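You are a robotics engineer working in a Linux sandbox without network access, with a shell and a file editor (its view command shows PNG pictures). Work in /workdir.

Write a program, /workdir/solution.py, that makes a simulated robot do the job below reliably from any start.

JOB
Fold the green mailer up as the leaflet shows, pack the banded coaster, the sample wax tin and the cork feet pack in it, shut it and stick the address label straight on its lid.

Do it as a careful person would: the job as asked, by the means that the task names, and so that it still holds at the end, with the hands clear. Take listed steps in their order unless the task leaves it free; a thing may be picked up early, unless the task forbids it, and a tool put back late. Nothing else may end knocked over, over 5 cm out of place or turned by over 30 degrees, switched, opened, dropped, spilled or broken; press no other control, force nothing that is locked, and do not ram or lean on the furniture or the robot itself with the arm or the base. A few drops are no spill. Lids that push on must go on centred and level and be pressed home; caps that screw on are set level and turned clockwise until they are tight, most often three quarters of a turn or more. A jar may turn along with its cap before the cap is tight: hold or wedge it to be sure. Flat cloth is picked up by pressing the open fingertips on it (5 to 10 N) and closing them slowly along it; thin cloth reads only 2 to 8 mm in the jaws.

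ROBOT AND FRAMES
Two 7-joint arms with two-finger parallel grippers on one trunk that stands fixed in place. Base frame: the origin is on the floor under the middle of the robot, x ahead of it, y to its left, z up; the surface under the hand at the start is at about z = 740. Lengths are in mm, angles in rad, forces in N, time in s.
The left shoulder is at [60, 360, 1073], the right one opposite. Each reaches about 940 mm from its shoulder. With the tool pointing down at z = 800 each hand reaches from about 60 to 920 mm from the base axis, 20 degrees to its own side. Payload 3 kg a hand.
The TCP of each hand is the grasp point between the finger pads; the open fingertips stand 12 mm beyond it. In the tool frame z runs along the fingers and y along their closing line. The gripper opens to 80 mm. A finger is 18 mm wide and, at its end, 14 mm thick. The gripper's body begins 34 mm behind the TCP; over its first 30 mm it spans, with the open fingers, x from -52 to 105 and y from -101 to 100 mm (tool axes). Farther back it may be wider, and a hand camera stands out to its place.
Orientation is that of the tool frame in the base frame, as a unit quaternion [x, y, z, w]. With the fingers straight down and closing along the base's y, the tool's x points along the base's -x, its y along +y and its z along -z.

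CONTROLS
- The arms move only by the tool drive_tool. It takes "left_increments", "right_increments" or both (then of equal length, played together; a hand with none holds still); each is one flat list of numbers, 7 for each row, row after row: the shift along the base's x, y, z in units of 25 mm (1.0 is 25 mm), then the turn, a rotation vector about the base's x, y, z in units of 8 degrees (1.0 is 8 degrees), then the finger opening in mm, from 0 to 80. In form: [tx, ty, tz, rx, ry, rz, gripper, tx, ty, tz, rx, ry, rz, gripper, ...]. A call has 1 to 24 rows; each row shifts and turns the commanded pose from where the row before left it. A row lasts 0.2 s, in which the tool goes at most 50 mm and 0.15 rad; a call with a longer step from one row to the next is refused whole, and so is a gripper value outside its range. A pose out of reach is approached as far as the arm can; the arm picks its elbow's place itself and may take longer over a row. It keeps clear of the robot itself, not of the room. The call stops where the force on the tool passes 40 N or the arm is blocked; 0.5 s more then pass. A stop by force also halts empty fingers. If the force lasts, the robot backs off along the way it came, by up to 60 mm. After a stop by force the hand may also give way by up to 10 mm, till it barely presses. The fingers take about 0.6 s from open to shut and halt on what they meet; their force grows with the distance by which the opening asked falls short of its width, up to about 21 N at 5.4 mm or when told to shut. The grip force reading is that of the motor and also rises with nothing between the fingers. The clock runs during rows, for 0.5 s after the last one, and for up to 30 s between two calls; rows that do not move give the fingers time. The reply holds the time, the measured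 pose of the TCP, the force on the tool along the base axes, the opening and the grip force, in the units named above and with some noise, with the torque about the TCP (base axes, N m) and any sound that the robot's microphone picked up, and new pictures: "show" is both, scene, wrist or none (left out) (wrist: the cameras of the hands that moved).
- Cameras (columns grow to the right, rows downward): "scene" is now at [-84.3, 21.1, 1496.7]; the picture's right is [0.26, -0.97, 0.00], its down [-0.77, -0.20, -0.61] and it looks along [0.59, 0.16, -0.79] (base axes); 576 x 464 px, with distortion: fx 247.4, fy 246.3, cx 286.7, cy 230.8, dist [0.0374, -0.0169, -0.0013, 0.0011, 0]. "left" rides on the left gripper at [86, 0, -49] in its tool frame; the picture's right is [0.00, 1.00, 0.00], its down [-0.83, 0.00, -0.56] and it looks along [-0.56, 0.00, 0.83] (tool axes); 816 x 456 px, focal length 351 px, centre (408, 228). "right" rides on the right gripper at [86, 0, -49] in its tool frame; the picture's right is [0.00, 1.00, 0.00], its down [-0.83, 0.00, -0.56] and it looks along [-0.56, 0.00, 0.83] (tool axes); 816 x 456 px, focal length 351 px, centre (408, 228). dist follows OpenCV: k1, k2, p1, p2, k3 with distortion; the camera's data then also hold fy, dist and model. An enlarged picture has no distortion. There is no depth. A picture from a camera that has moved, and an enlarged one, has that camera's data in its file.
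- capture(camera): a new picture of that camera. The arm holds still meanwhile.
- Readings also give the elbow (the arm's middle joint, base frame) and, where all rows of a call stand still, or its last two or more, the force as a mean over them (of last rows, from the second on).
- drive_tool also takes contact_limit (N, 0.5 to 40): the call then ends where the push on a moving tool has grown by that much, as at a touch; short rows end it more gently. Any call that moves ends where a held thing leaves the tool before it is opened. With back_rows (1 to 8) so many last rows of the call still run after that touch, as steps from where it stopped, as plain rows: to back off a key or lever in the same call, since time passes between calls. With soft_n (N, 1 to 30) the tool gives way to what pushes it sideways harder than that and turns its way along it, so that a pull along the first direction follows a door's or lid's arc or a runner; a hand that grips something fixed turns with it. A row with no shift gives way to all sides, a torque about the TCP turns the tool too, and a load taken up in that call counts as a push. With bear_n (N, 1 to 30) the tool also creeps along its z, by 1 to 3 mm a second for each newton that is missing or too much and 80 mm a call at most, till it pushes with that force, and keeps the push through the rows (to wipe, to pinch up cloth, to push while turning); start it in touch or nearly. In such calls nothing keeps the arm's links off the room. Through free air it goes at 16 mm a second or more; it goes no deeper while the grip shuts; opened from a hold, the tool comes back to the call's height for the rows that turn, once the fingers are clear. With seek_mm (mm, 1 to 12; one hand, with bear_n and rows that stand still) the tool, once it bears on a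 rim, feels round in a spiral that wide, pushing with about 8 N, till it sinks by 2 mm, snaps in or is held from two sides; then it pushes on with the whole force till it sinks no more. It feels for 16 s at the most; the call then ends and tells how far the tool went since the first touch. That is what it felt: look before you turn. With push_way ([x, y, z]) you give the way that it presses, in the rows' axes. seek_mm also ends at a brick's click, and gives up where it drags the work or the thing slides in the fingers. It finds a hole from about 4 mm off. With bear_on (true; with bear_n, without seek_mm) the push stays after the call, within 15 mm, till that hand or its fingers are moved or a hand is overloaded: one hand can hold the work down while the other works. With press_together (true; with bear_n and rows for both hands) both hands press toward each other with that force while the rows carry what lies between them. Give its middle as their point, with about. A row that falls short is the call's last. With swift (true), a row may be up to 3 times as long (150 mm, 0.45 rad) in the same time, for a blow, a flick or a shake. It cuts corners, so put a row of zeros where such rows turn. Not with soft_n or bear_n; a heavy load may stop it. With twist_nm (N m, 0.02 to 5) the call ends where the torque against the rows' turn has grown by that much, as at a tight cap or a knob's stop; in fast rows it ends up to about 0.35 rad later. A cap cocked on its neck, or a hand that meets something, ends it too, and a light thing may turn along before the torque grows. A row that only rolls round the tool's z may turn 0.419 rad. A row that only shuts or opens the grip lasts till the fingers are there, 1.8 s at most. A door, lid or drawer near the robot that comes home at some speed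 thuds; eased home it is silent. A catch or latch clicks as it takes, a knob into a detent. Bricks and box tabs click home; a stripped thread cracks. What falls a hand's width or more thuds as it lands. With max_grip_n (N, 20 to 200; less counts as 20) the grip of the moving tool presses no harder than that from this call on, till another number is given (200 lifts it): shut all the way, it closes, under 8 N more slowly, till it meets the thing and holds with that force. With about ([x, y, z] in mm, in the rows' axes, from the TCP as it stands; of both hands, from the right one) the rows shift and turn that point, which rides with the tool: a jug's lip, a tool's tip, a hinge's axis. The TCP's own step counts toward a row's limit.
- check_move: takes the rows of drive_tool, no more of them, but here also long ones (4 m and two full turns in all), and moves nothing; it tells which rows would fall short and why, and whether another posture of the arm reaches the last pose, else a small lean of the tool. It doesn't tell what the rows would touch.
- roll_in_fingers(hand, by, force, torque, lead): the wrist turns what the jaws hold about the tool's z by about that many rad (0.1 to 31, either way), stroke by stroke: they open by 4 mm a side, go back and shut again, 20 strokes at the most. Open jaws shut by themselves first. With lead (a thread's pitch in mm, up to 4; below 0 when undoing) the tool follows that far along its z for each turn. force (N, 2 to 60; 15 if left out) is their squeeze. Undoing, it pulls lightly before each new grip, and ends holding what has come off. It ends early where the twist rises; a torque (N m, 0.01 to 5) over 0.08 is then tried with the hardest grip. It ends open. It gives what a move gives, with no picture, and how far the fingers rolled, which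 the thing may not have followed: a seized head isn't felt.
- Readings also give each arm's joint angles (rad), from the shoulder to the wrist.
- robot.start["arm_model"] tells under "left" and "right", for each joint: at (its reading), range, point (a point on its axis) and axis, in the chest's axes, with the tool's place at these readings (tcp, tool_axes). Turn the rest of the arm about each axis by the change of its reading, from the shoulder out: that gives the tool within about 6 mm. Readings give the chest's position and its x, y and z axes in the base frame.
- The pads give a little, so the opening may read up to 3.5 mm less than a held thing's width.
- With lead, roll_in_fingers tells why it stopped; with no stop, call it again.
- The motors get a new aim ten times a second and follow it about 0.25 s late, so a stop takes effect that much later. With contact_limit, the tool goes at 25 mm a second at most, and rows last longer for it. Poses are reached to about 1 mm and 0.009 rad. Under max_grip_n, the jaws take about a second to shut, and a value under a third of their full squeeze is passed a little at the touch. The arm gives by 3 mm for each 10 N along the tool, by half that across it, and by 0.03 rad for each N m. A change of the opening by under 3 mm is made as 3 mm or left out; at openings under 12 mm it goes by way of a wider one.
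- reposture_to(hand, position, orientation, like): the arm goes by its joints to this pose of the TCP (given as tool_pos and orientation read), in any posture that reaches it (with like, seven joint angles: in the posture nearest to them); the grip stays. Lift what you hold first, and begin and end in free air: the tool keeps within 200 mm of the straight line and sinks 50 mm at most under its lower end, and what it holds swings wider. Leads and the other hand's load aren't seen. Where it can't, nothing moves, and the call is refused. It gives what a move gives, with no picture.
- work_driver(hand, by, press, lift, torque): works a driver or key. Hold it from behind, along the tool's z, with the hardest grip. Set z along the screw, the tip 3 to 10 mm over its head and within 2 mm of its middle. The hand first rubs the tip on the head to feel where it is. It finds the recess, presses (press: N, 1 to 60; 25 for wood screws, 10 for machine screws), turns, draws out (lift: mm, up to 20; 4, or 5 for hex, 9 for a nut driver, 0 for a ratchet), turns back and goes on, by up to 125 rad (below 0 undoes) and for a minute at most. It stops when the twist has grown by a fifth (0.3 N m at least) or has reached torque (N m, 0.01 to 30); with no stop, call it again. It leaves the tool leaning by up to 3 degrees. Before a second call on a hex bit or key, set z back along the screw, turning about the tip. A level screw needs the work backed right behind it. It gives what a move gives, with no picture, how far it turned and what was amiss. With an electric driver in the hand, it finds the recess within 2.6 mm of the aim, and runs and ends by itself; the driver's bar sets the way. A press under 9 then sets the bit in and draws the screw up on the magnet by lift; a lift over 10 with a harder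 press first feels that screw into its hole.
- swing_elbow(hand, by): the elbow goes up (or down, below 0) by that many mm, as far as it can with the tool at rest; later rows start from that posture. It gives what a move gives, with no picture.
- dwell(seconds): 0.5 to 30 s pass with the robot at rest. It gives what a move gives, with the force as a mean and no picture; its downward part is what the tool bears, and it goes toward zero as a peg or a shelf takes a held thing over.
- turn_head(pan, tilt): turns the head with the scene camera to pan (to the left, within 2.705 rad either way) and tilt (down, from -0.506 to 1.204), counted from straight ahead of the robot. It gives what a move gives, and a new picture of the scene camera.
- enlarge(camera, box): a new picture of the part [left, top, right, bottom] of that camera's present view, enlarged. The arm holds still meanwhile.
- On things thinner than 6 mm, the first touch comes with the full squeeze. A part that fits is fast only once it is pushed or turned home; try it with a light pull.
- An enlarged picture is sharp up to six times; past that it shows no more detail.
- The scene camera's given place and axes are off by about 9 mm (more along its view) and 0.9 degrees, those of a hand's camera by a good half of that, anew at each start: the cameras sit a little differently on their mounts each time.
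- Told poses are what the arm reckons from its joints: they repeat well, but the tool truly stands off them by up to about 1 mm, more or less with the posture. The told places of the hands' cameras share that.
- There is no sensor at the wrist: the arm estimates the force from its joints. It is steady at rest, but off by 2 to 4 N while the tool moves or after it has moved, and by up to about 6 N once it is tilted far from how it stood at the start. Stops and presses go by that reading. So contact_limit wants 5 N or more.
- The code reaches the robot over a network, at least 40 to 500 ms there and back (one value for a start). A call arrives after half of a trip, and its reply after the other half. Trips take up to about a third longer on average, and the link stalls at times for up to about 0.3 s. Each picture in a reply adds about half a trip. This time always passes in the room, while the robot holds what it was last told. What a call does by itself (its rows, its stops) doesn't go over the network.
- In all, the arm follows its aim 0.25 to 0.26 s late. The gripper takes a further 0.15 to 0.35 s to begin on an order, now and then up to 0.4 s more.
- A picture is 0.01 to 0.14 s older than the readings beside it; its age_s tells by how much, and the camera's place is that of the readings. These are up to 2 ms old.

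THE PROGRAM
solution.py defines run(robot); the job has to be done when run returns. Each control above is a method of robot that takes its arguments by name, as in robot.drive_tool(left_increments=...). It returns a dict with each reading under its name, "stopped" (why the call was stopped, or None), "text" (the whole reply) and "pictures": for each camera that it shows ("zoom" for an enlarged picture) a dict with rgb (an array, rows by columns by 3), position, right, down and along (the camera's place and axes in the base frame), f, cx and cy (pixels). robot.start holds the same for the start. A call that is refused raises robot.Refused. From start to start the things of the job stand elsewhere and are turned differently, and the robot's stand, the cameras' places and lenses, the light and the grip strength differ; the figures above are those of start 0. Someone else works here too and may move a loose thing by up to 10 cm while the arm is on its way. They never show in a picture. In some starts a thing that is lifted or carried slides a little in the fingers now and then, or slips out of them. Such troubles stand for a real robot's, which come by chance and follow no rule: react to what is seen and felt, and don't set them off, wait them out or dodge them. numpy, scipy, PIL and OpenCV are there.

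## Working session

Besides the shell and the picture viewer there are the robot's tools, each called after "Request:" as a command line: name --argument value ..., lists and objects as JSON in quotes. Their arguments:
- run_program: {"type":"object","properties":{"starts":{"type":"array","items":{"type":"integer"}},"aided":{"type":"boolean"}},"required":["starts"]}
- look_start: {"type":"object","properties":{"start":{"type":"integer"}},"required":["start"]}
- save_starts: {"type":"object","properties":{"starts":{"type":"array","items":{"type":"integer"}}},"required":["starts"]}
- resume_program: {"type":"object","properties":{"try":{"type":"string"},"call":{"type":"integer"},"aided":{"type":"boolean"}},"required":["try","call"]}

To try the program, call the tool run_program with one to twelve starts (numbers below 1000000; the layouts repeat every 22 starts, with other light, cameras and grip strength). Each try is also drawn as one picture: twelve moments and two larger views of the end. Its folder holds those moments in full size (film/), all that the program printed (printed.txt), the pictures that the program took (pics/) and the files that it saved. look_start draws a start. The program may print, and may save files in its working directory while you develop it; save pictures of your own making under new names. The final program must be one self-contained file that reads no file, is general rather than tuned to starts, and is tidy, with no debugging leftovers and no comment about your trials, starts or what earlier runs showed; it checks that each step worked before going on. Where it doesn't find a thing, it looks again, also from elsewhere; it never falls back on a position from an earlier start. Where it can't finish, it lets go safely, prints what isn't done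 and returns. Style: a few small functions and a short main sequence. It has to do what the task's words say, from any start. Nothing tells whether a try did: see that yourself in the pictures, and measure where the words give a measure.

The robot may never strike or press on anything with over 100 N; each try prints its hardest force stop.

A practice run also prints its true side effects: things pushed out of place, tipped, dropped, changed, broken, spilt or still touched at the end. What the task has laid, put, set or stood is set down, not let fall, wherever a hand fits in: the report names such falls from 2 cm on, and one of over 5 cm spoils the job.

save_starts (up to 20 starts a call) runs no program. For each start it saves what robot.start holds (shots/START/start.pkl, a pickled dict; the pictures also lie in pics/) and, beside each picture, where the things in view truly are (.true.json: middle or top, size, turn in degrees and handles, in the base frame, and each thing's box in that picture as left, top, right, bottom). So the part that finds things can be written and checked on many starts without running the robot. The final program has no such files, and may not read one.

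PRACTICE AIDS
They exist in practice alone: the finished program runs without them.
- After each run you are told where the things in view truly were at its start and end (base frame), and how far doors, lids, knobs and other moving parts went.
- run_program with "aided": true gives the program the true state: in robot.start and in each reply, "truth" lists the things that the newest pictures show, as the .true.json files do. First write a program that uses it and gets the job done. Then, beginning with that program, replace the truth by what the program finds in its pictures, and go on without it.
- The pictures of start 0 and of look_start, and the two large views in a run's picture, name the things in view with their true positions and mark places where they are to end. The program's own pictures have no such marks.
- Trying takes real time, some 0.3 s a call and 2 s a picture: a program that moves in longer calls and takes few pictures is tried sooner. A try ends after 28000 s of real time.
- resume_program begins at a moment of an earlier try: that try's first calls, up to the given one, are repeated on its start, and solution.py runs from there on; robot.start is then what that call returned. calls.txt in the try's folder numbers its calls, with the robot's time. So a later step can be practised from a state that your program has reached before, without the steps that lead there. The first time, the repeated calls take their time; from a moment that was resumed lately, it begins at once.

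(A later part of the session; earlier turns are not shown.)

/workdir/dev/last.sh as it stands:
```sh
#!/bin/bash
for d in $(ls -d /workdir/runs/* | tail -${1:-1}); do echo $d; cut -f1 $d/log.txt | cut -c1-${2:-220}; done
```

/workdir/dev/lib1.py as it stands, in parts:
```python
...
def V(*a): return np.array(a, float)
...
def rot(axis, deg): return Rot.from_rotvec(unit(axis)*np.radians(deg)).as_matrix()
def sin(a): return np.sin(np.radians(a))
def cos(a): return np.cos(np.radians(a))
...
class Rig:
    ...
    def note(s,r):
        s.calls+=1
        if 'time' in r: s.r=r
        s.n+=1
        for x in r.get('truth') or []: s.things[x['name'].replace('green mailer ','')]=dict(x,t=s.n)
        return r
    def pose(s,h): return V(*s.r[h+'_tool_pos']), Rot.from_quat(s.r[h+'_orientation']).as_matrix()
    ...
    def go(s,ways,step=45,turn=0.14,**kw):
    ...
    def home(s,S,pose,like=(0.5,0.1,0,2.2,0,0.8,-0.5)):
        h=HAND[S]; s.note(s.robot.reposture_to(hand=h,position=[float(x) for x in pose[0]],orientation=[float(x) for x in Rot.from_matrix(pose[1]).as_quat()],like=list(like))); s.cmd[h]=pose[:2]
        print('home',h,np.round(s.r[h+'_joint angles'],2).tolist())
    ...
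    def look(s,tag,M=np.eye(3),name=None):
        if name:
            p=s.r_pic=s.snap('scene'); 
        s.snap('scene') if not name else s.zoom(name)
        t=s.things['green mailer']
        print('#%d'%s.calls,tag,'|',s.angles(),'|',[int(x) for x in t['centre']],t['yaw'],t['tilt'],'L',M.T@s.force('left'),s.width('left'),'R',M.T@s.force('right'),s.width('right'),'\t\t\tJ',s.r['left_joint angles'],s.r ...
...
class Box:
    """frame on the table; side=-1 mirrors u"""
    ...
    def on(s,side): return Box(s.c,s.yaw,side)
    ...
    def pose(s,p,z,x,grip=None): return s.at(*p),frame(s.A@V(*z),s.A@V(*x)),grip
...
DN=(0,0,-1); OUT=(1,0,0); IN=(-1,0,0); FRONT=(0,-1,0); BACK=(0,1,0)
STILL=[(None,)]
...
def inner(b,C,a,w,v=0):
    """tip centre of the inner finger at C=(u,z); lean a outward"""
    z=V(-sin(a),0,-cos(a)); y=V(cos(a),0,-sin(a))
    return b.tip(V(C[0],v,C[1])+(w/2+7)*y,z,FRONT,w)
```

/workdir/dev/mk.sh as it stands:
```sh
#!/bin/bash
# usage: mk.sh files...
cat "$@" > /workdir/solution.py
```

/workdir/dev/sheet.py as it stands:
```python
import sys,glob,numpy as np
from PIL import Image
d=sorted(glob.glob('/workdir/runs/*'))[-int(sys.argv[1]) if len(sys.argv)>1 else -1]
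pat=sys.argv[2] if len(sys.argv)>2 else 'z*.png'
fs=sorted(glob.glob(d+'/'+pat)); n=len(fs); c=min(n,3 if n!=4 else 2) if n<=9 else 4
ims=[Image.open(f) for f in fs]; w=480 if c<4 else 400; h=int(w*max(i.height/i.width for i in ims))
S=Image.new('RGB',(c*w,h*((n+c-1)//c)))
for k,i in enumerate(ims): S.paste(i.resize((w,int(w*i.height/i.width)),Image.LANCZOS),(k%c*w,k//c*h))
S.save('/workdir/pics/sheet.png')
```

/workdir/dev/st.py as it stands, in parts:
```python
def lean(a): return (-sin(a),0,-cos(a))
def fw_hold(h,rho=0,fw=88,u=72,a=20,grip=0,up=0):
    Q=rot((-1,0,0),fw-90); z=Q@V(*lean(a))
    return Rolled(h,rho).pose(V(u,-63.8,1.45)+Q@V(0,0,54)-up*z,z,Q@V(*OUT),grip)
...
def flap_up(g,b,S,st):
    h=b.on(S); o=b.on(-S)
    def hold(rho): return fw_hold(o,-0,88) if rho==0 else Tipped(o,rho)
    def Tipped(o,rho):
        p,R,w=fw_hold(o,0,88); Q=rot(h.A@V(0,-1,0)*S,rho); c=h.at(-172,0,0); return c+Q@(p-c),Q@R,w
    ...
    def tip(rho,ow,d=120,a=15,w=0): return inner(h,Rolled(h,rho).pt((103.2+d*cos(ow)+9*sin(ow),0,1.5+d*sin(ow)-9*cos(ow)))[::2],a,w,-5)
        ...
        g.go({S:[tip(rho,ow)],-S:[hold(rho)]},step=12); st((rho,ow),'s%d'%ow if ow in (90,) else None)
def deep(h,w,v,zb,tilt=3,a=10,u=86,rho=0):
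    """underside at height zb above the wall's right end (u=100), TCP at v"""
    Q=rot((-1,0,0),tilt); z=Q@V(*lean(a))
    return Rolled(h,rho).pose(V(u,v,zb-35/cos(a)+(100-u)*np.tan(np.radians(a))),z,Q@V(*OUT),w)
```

Request:
resume_program --try "052_start1" --call 233 --aided true

```text
start 1: the program ran to its end; ended at 375 s after 22 calls; force stops 0; side effects: pk box front is still touched; picture: runs/054_start1/film.png
truly, at the start (base frame, mm): green mailer middle [410.0, 85.0, 741.0], turned -99.0 degrees; banded coaster middle [322.0, 318.0, 791.0], turned -90.0 degrees; green mailer inside top [414.0, 84.0, 743.0], turned -99.0 degrees; sample wax tin middle [341.0, 425.0, 748.0], turned -175.0 degrees; cork feet pack middle [503.0, 432.0, 748.0], turned 126.0 degrees; address label middle [426.0, -325.0, 815.0], turned -77.0 degrees; green mailer left inner wall middle [443.0, 292.0, 741.0], turned to 0.0 degrees (shut 90.0, open 0.0); green mailer left wall top middle [437.0, 257.0, 741.0], turned to 0.0 degrees (shut 90.0, open 0.0); coaster stand middle [322.0, 318.0, 748.0], turned -80.0 degrees; green mailer tuck flap middle [693.0, 40.0, 741.0], turned to -0.0 degrees (shut 90.0, open 0.0); green mailer right lid wing middle [584.0, -61.0, 741.0], turned to 0.0 degrees (shut 90.0, open 0.0); green mailer left outer wall middle [432.0, 220.0, 741.0], turned to 0.0 degrees (shut 90.0, open 0.0); green mailer lid middle [601.0, 55.0, 741.0], turned to -0.0 degrees (shut 90.0, open 0.0); green mailer left front ear middle [335.0, 227.0, 741.0], turned to -0.0 degrees (shut 90.0, open 0.0); green mailer left back ear middle [525.0, 197.0, 741.0], turned to 0.0 degrees (shut 90.0, open 0.0); mailer leaflet middle [650.0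, -335.0, 873.0], turned -94.0 degrees
truly, at the end (base frame, mm): green mailer middle [413.0, 84.0, 742.0], turned -99.0 degrees; banded coaster middle [322.0, 318.0, 791.0], turned -90.0 degrees; green mailer inside top [417.0, 84.0, 743.0], turned -99.0 degrees; sample wax tin middle [341.0, 425.0, 748.0], turned -175.0 degrees; cork feet pack middle [503.0, 432.0, 748.0], turned 126.0 degrees; address label middle [426.0, -325.0, 815.0], turned -77.0 degrees; green mailer left front ear middle [395.0, 189.0, 773.0], turned to 88.9 degrees (shut 90.0, open 0.0); green mailer front wall middle [351.0, 94.0, 775.0], turned to 92.1 degrees (shut 90.0, open 0.0); green mailer left outer wall middle [434.0, 220.0, 742.0], turned to 0.2 degrees (shut 90.0, open 0.0); green mailer left back ear middle [476.0, 179.0, 782.0], turned to 82.7 degrees (shut 90.0, open 0.0); green mailer left inner wall middle [445.0, 292.0, 742.0], turned to -0.0 degrees (shut 90.0, open 0.0); coaster stand middle [322.0, 318.0, 748.0], turned -80.0 degrees; green mailer back wall middle [487.0, 73.0, 773.0], turned to 70.0 degrees (shut 90.0, open 0.0); green mailer right front ear middle [363.0, -11.0, 773.0], turned to 85.8 degrees (shut 90.0, open 0.0); green mailer left lid wing middle [539.0, 183.0, 864.0], turned to -1.4 degrees (shut 90.0, open 0.0); green mailer right lid wing middle [502.0, -48.0, 864.0], turned to 0.8 degrees (shut 90.0, open 0.0)
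truly, parts that move: green mailer left inner wall turns from 90 (shut) to 0 (open) degrees: 0 at the start, 0 to 0 on the way, -0 at the end; green mailer left wall top turns from 90 (shut) to 0 (open) degrees: 0 at the start, 0 to 0 on the way, -0 at the end; green mailer tuck flap turns from 90 (shut) to 0 (open) degrees: -0 at the start, -0 to -0 on the way, -0 at the end; green mailer right lid wing turns from 90 (shut) to 0 (open) degrees: 0 at the start, 0 to 0.8 on the way, 0.8 at the end; green mailer left outer wall turns from 90 (shut) to 0 (open) degrees: 0 at the start, 0 to 0.5 on the way, 0.2 at the end; green mailer lid turns from 90 (shut) to 0 (open) degrees: -0 at the start, -0.3 to -0 on the way, -0.3 at the end; green mailer left front ear turns from 90 (shut) to 0 (open) degrees: -0 at the start, -0 to 89.5 on the way, 88.9 at the end; green mailer left back ear turns from 90 (shut) to 0 (open) degrees: 0 at the start, 0 to 83.6 on the way, 82.7 at the end
```

```bash
cd /workdir; dev/last.sh
```

```text
/workdir/runs/054_start1
home right [0.09, -0.42, 0.51, 2.74, 0.28, 0.79, 0.52]
#4 open | BW=66 FW=74 LBE=83 LFE=89 LLW=-1 RFE=86 | [425, 81, 742] -101.0 1 L [-0.9 -1.1 -0.5] 80.0 R [-1.  -0.2  0.8] 0.0 
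     [ 85.9 -28.1  55.2] 0.0
#6 near | BW=66 FW=73 LBE=83 LFE=89 LLW=-1 RFE=86 | [426, 81, 741] -101.0 0 L [-0.8 -0.9 -0.3] 80.0 R [-0.9 -0.1  0.7] 0.0 
     [ 86.1 -28.   46.6] 0.0
#8 down | BW=66 FW=73 LBE=83 LFE=89 LLW=-1 RFE=86 | [426, 81, 742] -101.0 0 L [-1.4 -1.5  2.7] 80.0 R [-0.9 -0.   0.7] 0.0 
     [ 85.7 -27.8  43.6] 0.0
#10 66 | BW=70 FW=73 LBE=84 LFE=89 LLW=-1 RFE=86 | [426, 81, 741] -101.0 0 L [-0.6 -0.2  2.6] 66.0 R [-0.9 -0.   0.7] 0.0 
     [ 85.6 -32.7  42.5] 0.0
#12 52 | BW=74 FW=73 LBE=83 LFE=89 LLW=-1 RFE=86 | [427, 80, 742] -102.0 0 L [ 0.2 -1.3  2.2] 52.0 R [-1.  -0.2  0.8] 0.0 
     [ 85.8 -40.2  40.5] 0.0
#14 38 | BW=74 FW=70 LBE=83 LFE=87 LLW=-1 RFE=86 | [429, 80, 742] -101.0 0 L [-2.4  0.3  6.1] 38.0 R [-1.  -0.2  0.8] 0.0 
     [ 85.6 -46.5  41.2] 0.1
#16 24 | BW=72 FW=66 LBE=83 LFE=89 LLW=-1 RFE=86 | [445, 87, 742] -94.0 0 L [ 0.2 -0.3  3.6] 24.0 R [-1.   1.1  0.6] 0.0 
     [ 85.8 -54.1  42.2] 0.1
#18 12 | BW=72 FW=66 LBE=83 LFE=90 LLW=-1 RFE=86 | [443, 88, 742] -93.0 0 L [-1.3  0.7  6.2] 12.4 R [-1.   1.   0.6] 0.0 
     [ 85.6 -59.5  42.2] 1.9
#21 0 | BW=70 FW=92 LBE=83 LFE=89 LLW=-1 RFE=86 | [413, 84, 741] -99.0 0 L [-0.4 -2.   5.2] 2.6 R [-1.7 -0.6  1.9] 0.0 
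     [ 85.3 -63.1  41.3] 41.0
```

```bash
cd /workdir; python3 - <<'E'
s=open('/workdir/dev/st.py').read()
s=s[:s.index('def deep')]
s+='''def deep(h,fw,rho=0,grip=0,a=8,up=0,u=84):
    """grip with the underside just over the front wall's top corner; rho tips the box about this side's flap"""
    z=V(*lean(a)); p=V(u,0,67.2+(100.5-u)*np.tan(np.radians(a)))+(35-up)*z
    Q=rot((-1,0,0),fw-90); T=rot((0,1,0),rho); c=V(172,0,0)
    return h.pose(c+T@(V(0,-63.8,1.45)+Q@p-c),T@Q@z,T@Q@V(*OUT),grip)
def lid_up(g,b,S,st):
    h=b.on(S); o=b.on(-S)
    at=lambda a,r=228,up=0: h.tip((45,63.8+r*cos(a)+14,r*sin(a)+up),DN,FRONT,0)
    g.go({S:[h.tip((150,40,300),DN,FRONT,0),at(56,up=90)]}); g.go({S:[at(56)]+[at(a) for a in (66,76,86,95)]},step=15); st('lid','lid')
    g.go({-S:[deep(o,88),deep(o,94)]},step=5); st('blocked')
    g.go({S:[at(86),at(86,up=70),inner(h,(200,260),0,0,-5)]}); st('off')
'''
s=s.replace("def hold(rho): return fw_hold(o,-0,88) if rho==0 else Tipped(o,rho)","def hold(rho): return deep(o,94,rho)")
open('/workdir/dev/st.py','w').write(s)
E
cat > dev/j2.py <<'E'
def main(g):
    b=Box((413,83),-99); M=b.M; S=1; h=b.on(S); o=b.on(-S)
    def st(tag,name=None): g.look(tag,M,name)
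    g.home(1,inner(h,(235,220),0,0),(0.5,0.1,0,2.2,0,0.8,0.6))
    g.go({-S:[fw_hold(o,0,76),(None,None,16),(None,),deep(o,76,grip=16,up=20),deep(o,76,grip=16),deep(o,76)]+STILL*3},step=8); st('deep')
    lid_up(g,b,S,st)
    flap_up(g,b,S,st)
    def roll(phi,a,w): return inner(h,(100-48*sin(phi)+5*cos(phi),72+48*cos(phi)+5*sin(phi)),a,w,-5)
    for a in ((25,20,40),(50,20,70),(75,20,70),(95,15,66),(115,8,58),(130,0,52)):
        g.go({S:[roll(*a)]},step=10); st(a[0],'p130' if a[0]==130 else None)
    for w in (36,24,16):
        g.go({S:[h.tip((107-w/2,-5,30),DN,FRONT,w)]},step=5); st('w%d'%w)
E
dev/mk.sh dev/lib1.py dev/st.py dev/j2.py
```

```text
(no output)
```

Request:
resume_program --try "052_start1" --call 233 --aided true

```text
start 1: the program ran to its end; ended at 372 s after 11 calls; force stops 0; side effects: pk box front is still touched; pk box flap is still touched; picture: runs/055_start1/film.png
truly, at the start (base frame, mm): green mailer middle [410.0, 85.0, 741.0], turned -99.0 degrees; banded coaster middle [322.0, 318.0, 791.0], turned -90.0 degrees; green mailer inside top [414.0, 84.0, 743.0], turned -99.0 degrees; sample wax tin middle [341.0, 425.0, 748.0], turned -175.0 degrees; cork feet pack middle [503.0, 432.0, 748.0], turned 126.0 degrees; address label middle [426.0, -325.0, 815.0], turned -77.0 degrees; green mailer left inner wall middle [443.0, 292.0, 741.0], turned to 0.0 degrees (shut 90.0, open 0.0); green mailer left wall top middle [437.0, 257.0, 741.0], turned to 0.0 degrees (shut 90.0, open 0.0); coaster stand middle [322.0, 318.0, 748.0], turned -80.0 degrees; green mailer tuck flap middle [693.0, 40.0, 741.0], turned to -0.0 degrees (shut 90.0, open 0.0); green mailer right lid wing middle [584.0, -61.0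, 741.0], turned to 0.0 degrees (shut 90.0, open 0.0); green mailer left outer wall middle [432.0, 220.0, 741.0], turned to 0.0 degrees (shut 90.0, open 0.0); green mailer lid middle [601.0, 55.0, 741.0], turned to -0.0 degrees (shut 90.0, open 0.0); green mailer left front ear middle [335.0, 227.0, 741.0], turned to -0.0 degrees (shut 90.0, open 0.0); green mailer left back ear middle [525.0, 197.0, 741.0], turned to 0.0 degrees (shut 90.0, open 0.0); mailer leaflet middle [650.0, -335.0, 873.0], turned -94.0 degrees
truly, at the end (base frame, mm): green mailer middle [413.0, 85.0, 742.0], turned -99.0 degrees; banded coaster middle [322.0, 318.0, 791.0], turned -90.0 degrees; green mailer inside top [417.0, 84.0, 743.0], turned -99.0 degrees; sample wax tin middle [341.0, 425.0, 748.0], turned -175.0 degrees; cork feet pack middle [503.0, 432.0, 748.0], turned 126.0 degrees; address label middle [426.0, -325.0, 815.0], turned -77.0 degrees; green mailer left front ear middle [391.0, 190.0, 776.0], turned to 88.8 degrees (shut 90.0, open 0.0); green mailer tuck flap middle [461.0, 78.0, 963.0], turned to 0.0 degrees (shut 90.0, open 0.0); green mailer front wall middle [347.0, 95.0, 775.0], turned to 85.1 degrees (shut 90.0, open 0.0); green mailer left outer wall middle [434.0, 220.0, 742.0], turned to 0.3 degrees (shut 90.0, open 0.0); green mailer left back ear middle [463.0, 182.0, 773.0], turned to 83.2 degrees (shut 90.0, open 0.0); green mailer lid middle [469.0, 76.0, 871.0], turned to 2.7 degrees (shut 90.0, open 0.0); green mailer left wall top middle [440.0, 257.0, 742.0], turned to -0.0 degrees (shut 90.0, open 0.0); green mailer right lid wing middle [450.0, -39.0, 872.0], turned to 0.8 degrees (shut 90.0, open 0.0); green mailer back wall middle [475.0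, 75.0, 776.0], turned to 92.1 degrees (shut 90.0, open 0.0); green mailer left inner wall middle [446.0, 293.0, 742.0], turned to -0.0 degrees (shut 90.0, open 0.0)
truly, parts that move: green mailer left inner wall turns from 90 (shut) to 0 (open) degrees: 0 at the start, 0 to 0 on the way, -0 at the end; green mailer left wall top turns from 90 (shut) to 0 (open) degrees: 0 at the start, 0 to 0 on the way, -0 at the end; green mailer tuck flap turns from 90 (shut) to 0 (open) degrees: -0 at the start, -0 to -0 on the way, 0 at the end; green mailer right lid wing turns from 90 (shut) to 0 (open) degrees: 0 at the start, 0 to 0.8 on the way, 0.8 at the end; green mailer left outer wall turns from 90 (shut) to 0 (open) degrees: 0 at the start, 0 to 0.5 on the way, 0.3 at the end; green mailer lid turns from 90 (shut) to 0 (open) degrees: -0 at the start, -0 to 2.9 on the way, 2.7 at the end; green mailer left front ear turns from 90 (shut) to 0 (open) degrees: -0 at the start, -0 to 88.8 on the way, 88.8 at the end; green mailer left back ear turns from 90 (shut) to 0 (open) degrees: 0 at the start, 0 to 83.2 on the way, 83.2 at the end
```

```bash
cd /workdir; dev/last.sh; python3 dev/sheet.py
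```

```text
/workdir/runs/055_start1
home right [0.09, -0.42, 0.51, 2.74, 0.28, 0.8, 0.52]
#4 deep | BW=66 FW=75 LBE=83 LFE=89 RFE=86 RLW=1 | [414, 85, 742] -99.0 0 L [-1.3 -0.6 -1.1] 2.6 R [-1.7  0.9  1.2] 0.0 
#8 lid | FW=76 LBE=83 LFE=89 L=3 RLW=1 | [413, 84, 742] -99.0 0 L [-0.6 -1.6  0. ] 2.6 R [0.  1.  1.7] 0.0 
NOTE 9 ['left hand out of reach, approached as far as the arm can: row 2 (row 2: the arm would meet the other arm; short by 2.0 mm and 0.052 rad)']
JOINTS [-0.014, 0.459, 0.744, 2.557, 1.934, -0.244, -3.042] [0.157, 0.18, 0.627, 2.133, -0.141, 0.869, 1.025]
#11 ABORT | BW=92 FW=85 LBE=83 LFE=89 L=3 RLW=1 | [413, 85, 742] -99.0 0 L [-2.8  0.9  2.7] 2.6 R [1.1 1.  3.1] 0.0 
```

```bash
cd /workdir; for r in 053 054 055; do grep '^#' runs/${r}_start1/log.txt | awk -F'\t' '{split($1,a,"|"); print a[1],$4}'; done
```

```text
#6 rolled  J [-0.208, 0.073, 0.475, 2.796, 1.412, 0.73, -2.772] [-0.658, -1.033, 1.225, 2.794, 1.208, 1.204, -0.201]
#8 by  J [-0.208, 0.073, 0.475, 2.796, 1.412, 0.728, -2.772] [-0.737, -0.911, 1.424, 2.791, 1.477, 1.07, -0.318]
#10 (24, 5)  J [-0.208, 0.075, 0.475, 2.796, 1.415, 0.719, -2.777] [-0.7, -0.93, 1.405, 2.7, 1.421, 1.094, -0.182]
#12 (22, 20)  J [-0.194, 0.077, 0.487, 2.794, 1.428, 0.696, -2.765] [-0.681, -0.934, 1.374, 2.676, 1.384, 1.112, -0.14]
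#14 (16, 35)  J [-0.131, 0.094, 0.536, 2.789, 1.466, 0.548, -2.717] [-0.705, -0.934, 1.422, 2.672, 1.424, 1.096, -0.154]
#16 (8, 50)  J [-0.047, 0.148, 0.585, 2.766, 1.47, 0.344, -2.632] [-0.766, -0.909, 1.532, 2.662, 1.501, 1.042, -0.195]
#18 (0, 65)  J [0.021, 0.216, 0.606, 2.74, 1.424, 0.188, -2.531] [-0.843, -0.916, 1.66, 2.632, 1.592, 1.009, -0.23]
#20 (0, 80)  J [0.021, 0.216, 0.606, 2.74, 1.426, 0.187, -2.532] [-0.84, -0.918, 1.66, 2.569, 1.552, 1.009, -0.15]
#23 (0, 90)  J [0.023, 0.218, 0.606, 2.74, 1.424, 0.187, -2.531] [-0.846, -0.935, 1.67, 2.522, 1.541, 1.018, -0.103]
#25 25  J [0.023, 0.218, 0.606, 2.74, 1.424, 0.185, -2.531] [-0.871, -0.941, 1.709, 2.499, 1.564, 1.007, -0.103]
#27 let go  J [0.019, 0.241, 0.644, 2.712, 1.716, 0.12, -2.813] [-0.873, -0.942, 1.712, 2.498, 1.564, 1.007, -0.101]
#30 over  J [0.873, 0.283, -0.251, 2.721, 0.478, 0.08, -1.567] [-0.873, -0.942, 1.712, 2.498, 1.564, 1.007, -0.101]
#32 near  J [0.801, 0.33, -0.171, 2.705, 0.517, 0.038, -1.6] [-0.873, -0.942, 1.712, 2.498, 1.564, 1.007, -0.101]
#34 down  J [0.812, 0.33, -0.182, 2.705, 0.51, 0.044, -1.595] [-0.873, -0.941, 1.712, 2.498, 1.564, 1.007, -0.101]
#36 55  J [0.81, 0.328, -0.168, 2.723, 0.518, 0.021, -1.59] [-0.873, -0.941, 1.712, 2.498, 1.564, 1.007, -0.101]
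#38 48  J [0.796, 0.328, -0.143, 2.738, 0.527, 0.002, -1.59] [-0.873, -0.941, 1.712, 2.498, 1.564, 1.007, -0.101]
#40 41  J [0.78, 0.328, -0.115, 2.754, 0.536, -0.017, -1.59] [-0.873, -0.941, 1.712, 2.498, 1.564, 1.007, -0.101]
#42 34  J [0.757, 0.33, -0.082, 2.772, 0.545, -0.038, -1.59] [-0.873, -0.941, 1.712, 2.498, 1.564, 1.007, -0.101]
#44 w60  J [0.742, 0.335, -0.066, 2.77, 0.546, -0.044, -1.593] [-0.873, -0.941, 1.712, 2.498, 1.564, 1.007, -0.101]
#46 w45  J [0.728, 0.342, -0.054, 2.766, 0.546, -0.047, -1.595] [-0.873, -0.941, 1.712, 2.498, 1.564, 1.007, -0.101]
#49 w35  J [0.717, 0.347, -0.047, 2.765, 0.545, -0.049, -1.599] [-0.873, -0.941, 1.712, 2.498, 1.564, 1.007, -0.101]
#4 open  J [0.323, 0.222, 0.209, 2.71, 0.602, 0.241, -1.785] [0.094, -0.424, 0.508, 2.742, 0.284, 0.794, 0.52]
#6 near  J [0.311, 0.253, 0.223, 2.702, 0.625, 0.215, -1.808] [0.094, -0.424, 0.508, 2.742, 0.284, 0.794, 0.52]
#8 down  J [0.304, 0.267, 0.237, 2.702, 0.642, 0.192, -1.824] [0.094, -0.424, 0.508, 2.742, 0.286, 0.794, 0.52]
#10 66  J [0.297, 0.264, 0.251, 2.712, 0.658, 0.185, -1.833] [0.094, -0.424, 0.508, 2.742, 0.286, 0.794, 0.52]
#12 52  J [0.283, 0.265, 0.276, 2.728, 0.686, 0.171, -1.852] [0.094, -0.424, 0.508, 2.742, 0.286, 0.794, 0.52]
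#14 38  J [0.279, 0.255, 0.286, 2.742, 0.696, 0.169, -1.855] [0.094, -0.424, 0.508, 2.742, 0.286, 0.794, 0.52]
#16 24  J [0.272, 0.243, 0.309, 2.765, 0.721, 0.155, -1.866] [0.094, -0.424, 0.508, 2.742, 0.286, 0.794, 0.52]
#18 12  J [0.265, 0.236, 0.325, 2.777, 0.74, 0.152, -1.873] [0.094, -0.424, 0.508, 2.742, 0.286, 0.794, 0.52]
#21 0  J [0.255, 0.237, 0.344, 2.784, 0.761, 0.141, -1.888] [0.094, -0.424, 0.508, 2.742, 0.286, 0.794, 0.52]
#4 deep  J [0.813, 0.333, -0.098, 2.555, 2.581, 0.035, -3.599] [0.093, -0.424, 0.51, 2.74, 0.279, 0.798, 0.522]
#8 lid  J [0.81, 0.333, -0.096, 2.555, 2.576, 0.035, -3.597] [0.157, 0.178, 0.627, 2.135, -0.141, 0.867, 1.025]
#11 ABORT  J [-0.014, 0.459, 0.744, 2.557, 1.934, -0.244, -3.042] [0.157, 0.18, 0.627, 2.133, -0.141, 0.869, 1.025]
```

```bash
cd /workdir; python3 - <<'E'
s=open('dev/j2.py').read()
s=s.replace("    g.go({-S:[fw_hold(o,0,76)","""    for hand,by in (('left',-60),('right',-60)):
        print(g.r[hand+'_elbow']); g.note(g.robot.swing_elbow(hand=hand,by=by)); print(g.r[hand+'_elbow'],g.r[hand+'_joint angles'],g.r['time'])
    g.go({-S:[fw_hold(o,0,76)""")
open('dev/j2.py','w').write(s)
E
dev/mk.sh dev/lib1.py dev/st.py dev/j2.py
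```

```text
(no output)
```

Request:
resume_program --try "052_start1" --call 233 --aided true

```text
start 1: the program ran to its end; ended at 377 s after 13 calls; force stops 0; side effects: pk box front is still touched; pk box flap is still touched; picture: runs/056_start1/film.png
truly, at the start (base frame, mm): green mailer middle [410.0, 85.0, 741.0], turned -99.0 degrees; banded coaster middle [322.0, 318.0, 791.0], turned -90.0 degrees; green mailer inside top [414.0, 84.0, 743.0], turned -99.0 degrees; sample wax tin middle [341.0, 425.0, 748.0], turned -175.0 degrees; cork feet pack middle [503.0, 432.0, 748.0], turned 126.0 degrees; address label middle [426.0, -325.0, 815.0], turned -77.0 degrees; green mailer left inner wall middle [443.0, 292.0, 741.0], turned to 0.0 degrees (shut 90.0, open 0.0); green mailer left wall top middle [437.0, 257.0, 741.0], turned to 0.0 degrees (shut 90.0, open 0.0); coaster stand middle [322.0, 318.0, 748.0], turned -80.0 degrees; green mailer tuck flap middle [693.0, 40.0, 741.0], turned to -0.0 degrees (shut 90.0, open 0.0); green mailer right lid wing middle [584.0, -61.0, 741.0], turned to 0.0 degrees (shut 90.0, open 0.0); green mailer left outer wall middle [432.0, 220.0, 741.0], turned to 0.0 degrees (shut 90.0, open 0.0); green mailer lid middle [601.0, 55.0, 741.0], turned to -0.0 degrees (shut 90.0, open 0.0); green mailer left front ear middle [335.0, 227.0, 741.0], turned to -0.0 degrees (shut 90.0, open 0.0); green mailer left back ear middle [525.0, 197.0, 741.0], turned to 0.0 degrees (shut 90.0, open 0.0); mailer leaflet middle [650.0, -335.0, 873.0], turned -94.0 degrees
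truly, at the end (base frame, mm): green mailer middle [413.0, 84.0, 742.0], turned -99.0 degrees; green mailer inside top [417.0, 83.0, 743.0], turned -99.0 degrees; address label middle [426.0, -325.0, 815.0], turned -77.0 degrees; green mailer left front ear middle [393.0, 189.0, 775.0], turned to 88.7 degrees (shut 90.0, open 0.0); green mailer tuck flap middle [461.0, 77.0, 963.0], turned to 0.0 degrees (shut 90.0, open 0.0); green mailer front wall middle [349.0, 94.0, 775.0], turned to 87.9 degrees (shut 90.0, open 0.0); green mailer left outer wall middle [435.0, 219.0, 742.0], turned to 0.3 degrees (shut 90.0, open 0.0); green mailer left back ear middle [463.0, 181.0, 773.0], turned to 83.2 degrees (shut 90.0, open 0.0); green mailer lid middle [468.0, 75.0, 871.0], turned to 2.8 degrees (shut 90.0, open 0.0); green mailer right lid wing middle [449.0, -40.0, 872.0], turned to 0.8 degrees (shut 90.0, open 0.0); green mailer back wall middle [475.0, 74.0, 775.0], turned to 92.1 degrees (shut 90.0, open 0.0); green mailer left lid wing middle [488.0, 191.0, 872.0], turned to -1.4 degrees (shut 90.0, open 0.0); green mailer right front ear middle [361.0, -11.0, 775.0], turned to 85.9 degrees (shut 90.0, open 0.0); green mailer right back ear middle [430.0, -24.0, 773.0], turned to 81.1 degrees (shut 90.0, open 0.0); green mailer right outer wall middle [391.0, -51.0, 742.0], turned to 0.1 degrees (shut 90.0, open 0.0); green mailer right wall top middle [385.0, -88.0, 742.0], turned to -0.0 degrees (shut 90.0, open 0.0)
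truly, parts that move: green mailer left inner wall turns from 90 (shut) to 0 (open) degrees: 0 at the start, 0 to 0 on the way, -0 at the end; green mailer left wall top turns from 90 (shut) to 0 (open) degrees: 0 at the start, 0 to 0 on the way, -0 at the end; green mailer tuck flap turns from 90 (shut) to 0 (open) degrees: -0 at the start, -0 to -0 on the way, 0 at the end; green mailer right lid wing turns from 90 (shut) to 0 (open) degrees: 0 at the start, 0 to 0.8 on the way, 0.8 at the end; green mailer left outer wall turns from 90 (shut) to 0 (open) degrees: 0 at the start, 0 to 0.5 on the way, 0.3 at the end; green mailer lid turns from 90 (shut) to 0 (open) degrees: -0 at the start, -0.3 to 2.9 on the way, 2.8 at the end; green mailer left front ear turns from 90 (shut) to 0 (open) degrees: -0 at the start, -0 to 88.8 on the way, 88.7 at the end; green mailer left back ear turns from 90 (shut) to 0 (open) degrees: 0 at the start, 0 to 83.2 on the way, 83.2 at the end
```

```bash
cd /workdir; dev/last.sh; python3 dev/sheet.py
```

```text
/workdir/runs/056_start1
home right [0.09, -0.42, 0.51, 2.74, 0.28, 0.8, 0.52]
[193.1, 308.9, 1367.1]
[50.0, 138.9, 1313.0] [1.981, 0.63, -1.262, 2.744, 1.728, 0.845, -2.524] 362.4
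[-8.0, -325.9, 1391.0]
[-72.7, -204.1, 1327.0] [-0.496, -0.763, 1.101, 2.69, 0.799, 1.03, 0.134] 364.0
#6 deep | BW=67 FW=75 LBE=83 LFE=89 LLW=-1 RBE=81 RFE=86 RLW=1 | [413, 85, 741] -99.0 0 L [0.2 0.  0.4] 2.6 R [-0.1  0.6  1. ] 0.0 
#10 lid | BW=92 FW=76 LBE=83 LFE=89 LLW=-1 L=3 RFE=86 RLW=1 | [413, 85, 742] -99.0 0 L [-0.2  0.5  1.2] 2.6 R [-0.   0.2  0.9] 0.0 
NOTE 11 ['left hand out of reach, approached as far as the arm can: row 3 (row 3: the arm would meet the other arm; short by 3.0 mm and 0.105 rad)']
JOINTS [1.97, 0.709, -1.133, 2.7, 1.648, 0.7, -2.356] [-1.103, -0.607, 1.758, 2.093, 0.702, 1.045, 0.449]
#13 ABORT | BW=92 FW=88 LBE=83 LFE=89 L=3 RBE=81 RFE=86 RLW=1 | [413, 84, 742] -99.0 0 L [-1.1  1.4  0.6] 2.6 R [0.1 1.  1.2] 0.0 
```

```bash
cd /workdir; ls; ls dev; cat dev/lib1.py
```

```text
dev
pics
runs
shots
solution.py
start0
arm.py
cal.py
e1.py
e2.py
e3.py
e4.py
e5.py
e6.py
f1.py
f2.py
f3.py
f4.py
f5.py
g1.py
g2.py
g3.py
geo.py
h1.py
h2.py
i1.py
i2.py
i3.py
i4.py
i5.py
i6.py
i7.py
i8.py
j1.py
j2.py
last.sh
lay.py
lib0.py
lib1.py
mk.sh
plan.py
rect.py
sheet.py
st.py
import numpy as np, cv2, pickle, sys
from scipy.spatial.transform import Rotation as Rot
from PIL import Image
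np.set_printoptions(precision=1, suppress=True, linewidth=200)
def V(*a): return np.array(a, float)
def unit(v): v=np.asarray(v,float); return v/np.linalg.norm(v)
def frame(z, x):
    z=unit(z); x=np.asarray(x,float); x=unit(x-z*(x@z)); return np.column_stack([x,np.cross(z,x),z])
def rot(axis, deg): return Rot.from_rotvec(unit(axis)*np.radians(deg)).as_matrix()
def sin(a): return np.sin(np.radians(a))
def cos(a): return np.cos(np.radians(a))
def lerp(a,b,t): return np.asarray(a,float)*(1-t)+np.asarray(b,float)*t
HANDS=('left','right'); HAND={1:'right',-1:'left'}
UP=V(0,0,1)
class Abort(Exception): pass
def run(robot):
    g=Rig(robot)
    try: main(g)
    except Abort: g.look('ABORT',name='abort')
class Rig:
    strict=True
    def __init__(s, robot):
        sys.stdout=open('log.txt','w',buffering=1)
        s.robot=robot; s.r=robot.start if 'time' in robot.start else robot.dwell(seconds=0.5); s.grip={h:float(np.clip(s.r[h+'_grip_width'],0,80)) for h in HANDS}
        for h in HANDS:
            if s.grip[h]<5: s.grip[h]=0.
        s.n=0; s.things={}; s.cmd={h:s.pose(h) for h in HANDS}; s.calls=0
        s.note(s.r); s.calls=0
        if s.r['time']>0: s.snap('scene'); s.calls=1+('time' not in robot.start)
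    def note(s,r):
        s.calls+=1
        if 'time' in r: s.r=r
        s.n+=1
        for x in r.get('truth') or []: s.things[x['name'].replace('green mailer ','')]=dict(x,t=s.n)
        return r
    def pose(s,h): return V(*s.r[h+'_tool_pos']), Rot.from_quat(s.r[h+'_orientation']).as_matrix()
    def force(s,h): return V(*s.r[h+'_contact_force'])
    def width(s,h): return s.r[h+'_grip_width']
    def rows(s,h,way,step,turn):
        p,R=s.cmd[h]; g=s.grip[h]; out=[]
        for w in way:
            q=p if w[0] is None else np.asarray(w[0],float); Q=R if len(w)<2 or w[1] is None else w[1]
            g=g if len(w)<3 or w[2] is None else w[2]
            rv=Rot.from_matrix(Q@R.T).as_rotvec()
            n=max(1,int(np.ceil(max(np.linalg.norm(q-p)/step,np.linalg.norm(rv)/turn))))
            out+=[[*((q-p)/n/25),*(np.degrees(rv)/n/8),g]]*n
            p,R=q,Q
        s.grip[h]=g; s.cmd[h]=(p,R)
        return out
    def go(s,ways,step=45,turn=0.14,**kw):
        rows={HAND.get(h,h):s.rows(HAND.get(h,h),w,step,turn) for h,w in ways.items() if w}
        n=max(map(len,rows.values()))
        for h in rows: rows[h]+=[[0]*6+[s.grip[h]]]*(n-len(rows[h]))
        for i in range(0,n,24):
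            a={h+'_increments':[float(x) for r in rows[h][i:i+24] for x in r] for h in rows}
            r=s.note(s.robot.drive_tool(**a,**kw))
            extra=[l for l in r['text'].split('\n') if not l.startswith(('time','left_','right_','chest','head','left joints','right joints','stops so','truth'))]
            if extra: print('NOTE',s.calls,[e[:150] for e in extra])
            if any('out of reach' in e for e in extra):
                print('JOINTS',s.r['left_joint angles'],s.r['right_joint angles'])
                if s.strict: raise Abort
            if r['stopped']:
                for h in rows: s.cmd[h]=s.pose(h)
                break
        for h in rows:
            e=s.pose(h)[0]-s.cmd[h][0]; a=np.degrees(Rot.from_matrix(s.pose(h)[1]@s.cmd[h][1].T).magnitude())
            if np.linalg.norm(e)>10 or a>4: print('SHORT',h,e,round(a),np.round(s.r[h+'_joint angles'],2))
            if np.linalg.norm(e)>16 or a>8: s.cmd[h]=s.pose(h)
        return r
    def home(s,S,pose,like=(0.5,0.1,0,2.2,0,0.8,-0.5)):
        h=HAND[S]; s.note(s.robot.reposture_to(hand=h,position=[float(x) for x in pose[0]],orientation=[float(x) for x in Rot.from_matrix(pose[1]).as_quat()],like=list(like))); s.cmd[h]=pose[:2]
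        print('home',h,np.round(s.r[h+'_joint angles'],2).tolist())
    def snap(s,cam,name=None,box=None):
        r=s.note(s.robot.enlarge(camera=cam,box=box) if box else s.robot.capture(camera=cam))
        pic=r['pictures']['zoom' if box else cam]
        if name:
            Image.fromarray(pic['rgb']).save(name+'.png'); pickle.dump(pic,open(name+'.pkl','wb'))
        return pic
    def angles(s):
        return ' '.join(''.join(w[0] for w in k.split()).upper()+'=%.0f'%v['now'] for k,v in sorted(s.things.items()) if 'now' in v and v['t']==s.n and abs(v['now'])>0.7)
    def look(s,tag,M=np.eye(3),name=None):
        if name:
            p=s.r_pic=s.snap('scene'); 
        s.snap('scene') if not name else s.zoom(name)
        t=s.things['green mailer']
        print('#%d'%s.calls,tag,'|',s.angles(),'|',[int(x) for x in t['centre']],t['yaw'],t['tilt'],'L',M.T@s.force('left'),s.width('left'),'R',M.T@s.force('right'),s.width('right'),'\t\t\tJ',s.r['left_joint angles'],s.r['right_joint angles'])
    def zoom(s,name,half=75):
        p=s.r_pic; d=V(*s.things['green mailer']['centre'])+V(0,0,70)-p['position']; z=d@p['along']
        x,y=p['cx']+p['f']*(d@p['right'])/z,p['cy']+p['f']*(d@p['down'])/z
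        r=s.note(s.robot.enlarge(camera='scene',box=[int(x-half*1.24),int(y-half),int(x+half*1.24),int(y+half)]))
        s.shots=getattr(s,'shots',0)+1
        im=r['pictures']['zoom']['rgb'].copy(); cv2.putText(im,name,(5,22),0,0.7,(255,255,0),2)
        Image.fromarray(im).save('z%02d.png'%s.shots)
class Box:
    """frame on the table; side=-1 mirrors u"""
    def __init__(s,c,yaw,side=1): s.c=V(c[0],c[1],740); s.yaw=yaw; s.M=rot(UP,yaw); s.side=side; s.A=s.M@np.diag([side,1,1])
    def on(s,side): return Box(s.c,s.yaw,side)
    def at(s,*p): return s.c+s.A@V(*p)
    def pose(s,p,z,x,grip=None): return s.at(*p),frame(s.A@V(*z),s.A@V(*x)),grip
    def tip(s,p,z,x,grip=None): return s.pose(V(*p)-12*unit(z),z,x,grip)
def true_box(g):
    t=g.things['green mailer']; n=t['t']
    A=[(0,0)]; B=[t['centre'][:2]]
    for k,a in {'left outer wall':(-103.2,0),'right outer wall':(103.2,0),'front wall':(0,-63.8),'back wall':(0,63.8)}.items():
        x=g.things.get(k)
        if x and x['t']==n: A.append(a); B.append(x['pivot'][:2])
    A=np.array(A,float); B=np.array(B,float); a=A-A.mean(0); b=B-B.mean(0); yaw=t['yaw']
    if len(A)>2: yaw=np.clip(np.degrees(np.arctan2((a[:,0]*b[:,1]-a[:,1]*b[:,0]).sum(),(a*b).sum())),yaw-0.5,yaw+0.5)
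    if t['tilt']>2: return Box(V(*t['centre'])-rot(UP,yaw)[:,1]*63.8*(1-cos(t['tilt'])),yaw)
    return Box(B.mean(0)-rot(UP,yaw)[:2,:2]@A.mean(0),yaw)
DN=(0,0,-1); OUT=(1,0,0); IN=(-1,0,0); FRONT=(0,-1,0); BACK=(0,1,0)
STILL=[(None,)]
def along(i): return V(0,cos(i),-sin(i))       # tool direction at inclination i, pointing away from the robot
def ori(a,b,psi):
    z=-unit(V(np.tan(np.radians(a)),np.tan(np.radians(b)),1)); return z,V(cos(psi),-sin(psi),0)   # psi 0: camera outward, 90: toward the robot
def earpose(b,wall,th,h,r,a,bk,psi,sg=1,off=15,up=0):
    w=V(0,sg*cos(wall),sin(wall)); f=V(0,-sg*sin(wall),cos(wall)); e=V(1,0,0)*cos(th)+f*sin(th); n=V(1,0,0)*sin(th)-f*cos(th)
    z,x=ori(a,bk,psi)
    return b.tip(V(99.8,sg*63.8,1.45)+h*w+r*e+off*n-up*z,z,x,0)
BH=V(0,63.8,1.45)
def wall_grip(b,u,incl,tilt=0,grip=0,dv=0,dz=0):
    hinge=BH-127.6*along(tilt)+V(u,dv,dz)
    return b.pose(hinge-57*along(incl),along(incl),OUT,grip)
class Rolled:
    """the box tipped about its far side crease, so that this side rises"""
    def __init__(s,b,rho): s.b=b; s.Q=rot((0,-1,0),rho); s.p=V(-172,0,0)
    def pose(s,p,z,x,grip=None): return s.b.pose(s.p+s.Q@(V(*p)-s.p),s.Q@V(*z),s.Q@V(*x),grip)
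    def pt(s,p): return s.p+s.Q@(V(*p)-s.p)
def inner(b,C,a,w,v=0):
    """tip centre of the inner finger at C=(u,z); lean a outward"""
    z=V(-sin(a),0,-cos(a)); y=V(cos(a),0,-sin(a))
    return b.tip(V(C[0],v,C[1])+(w/2+7)*y,z,FRONT,w)
```

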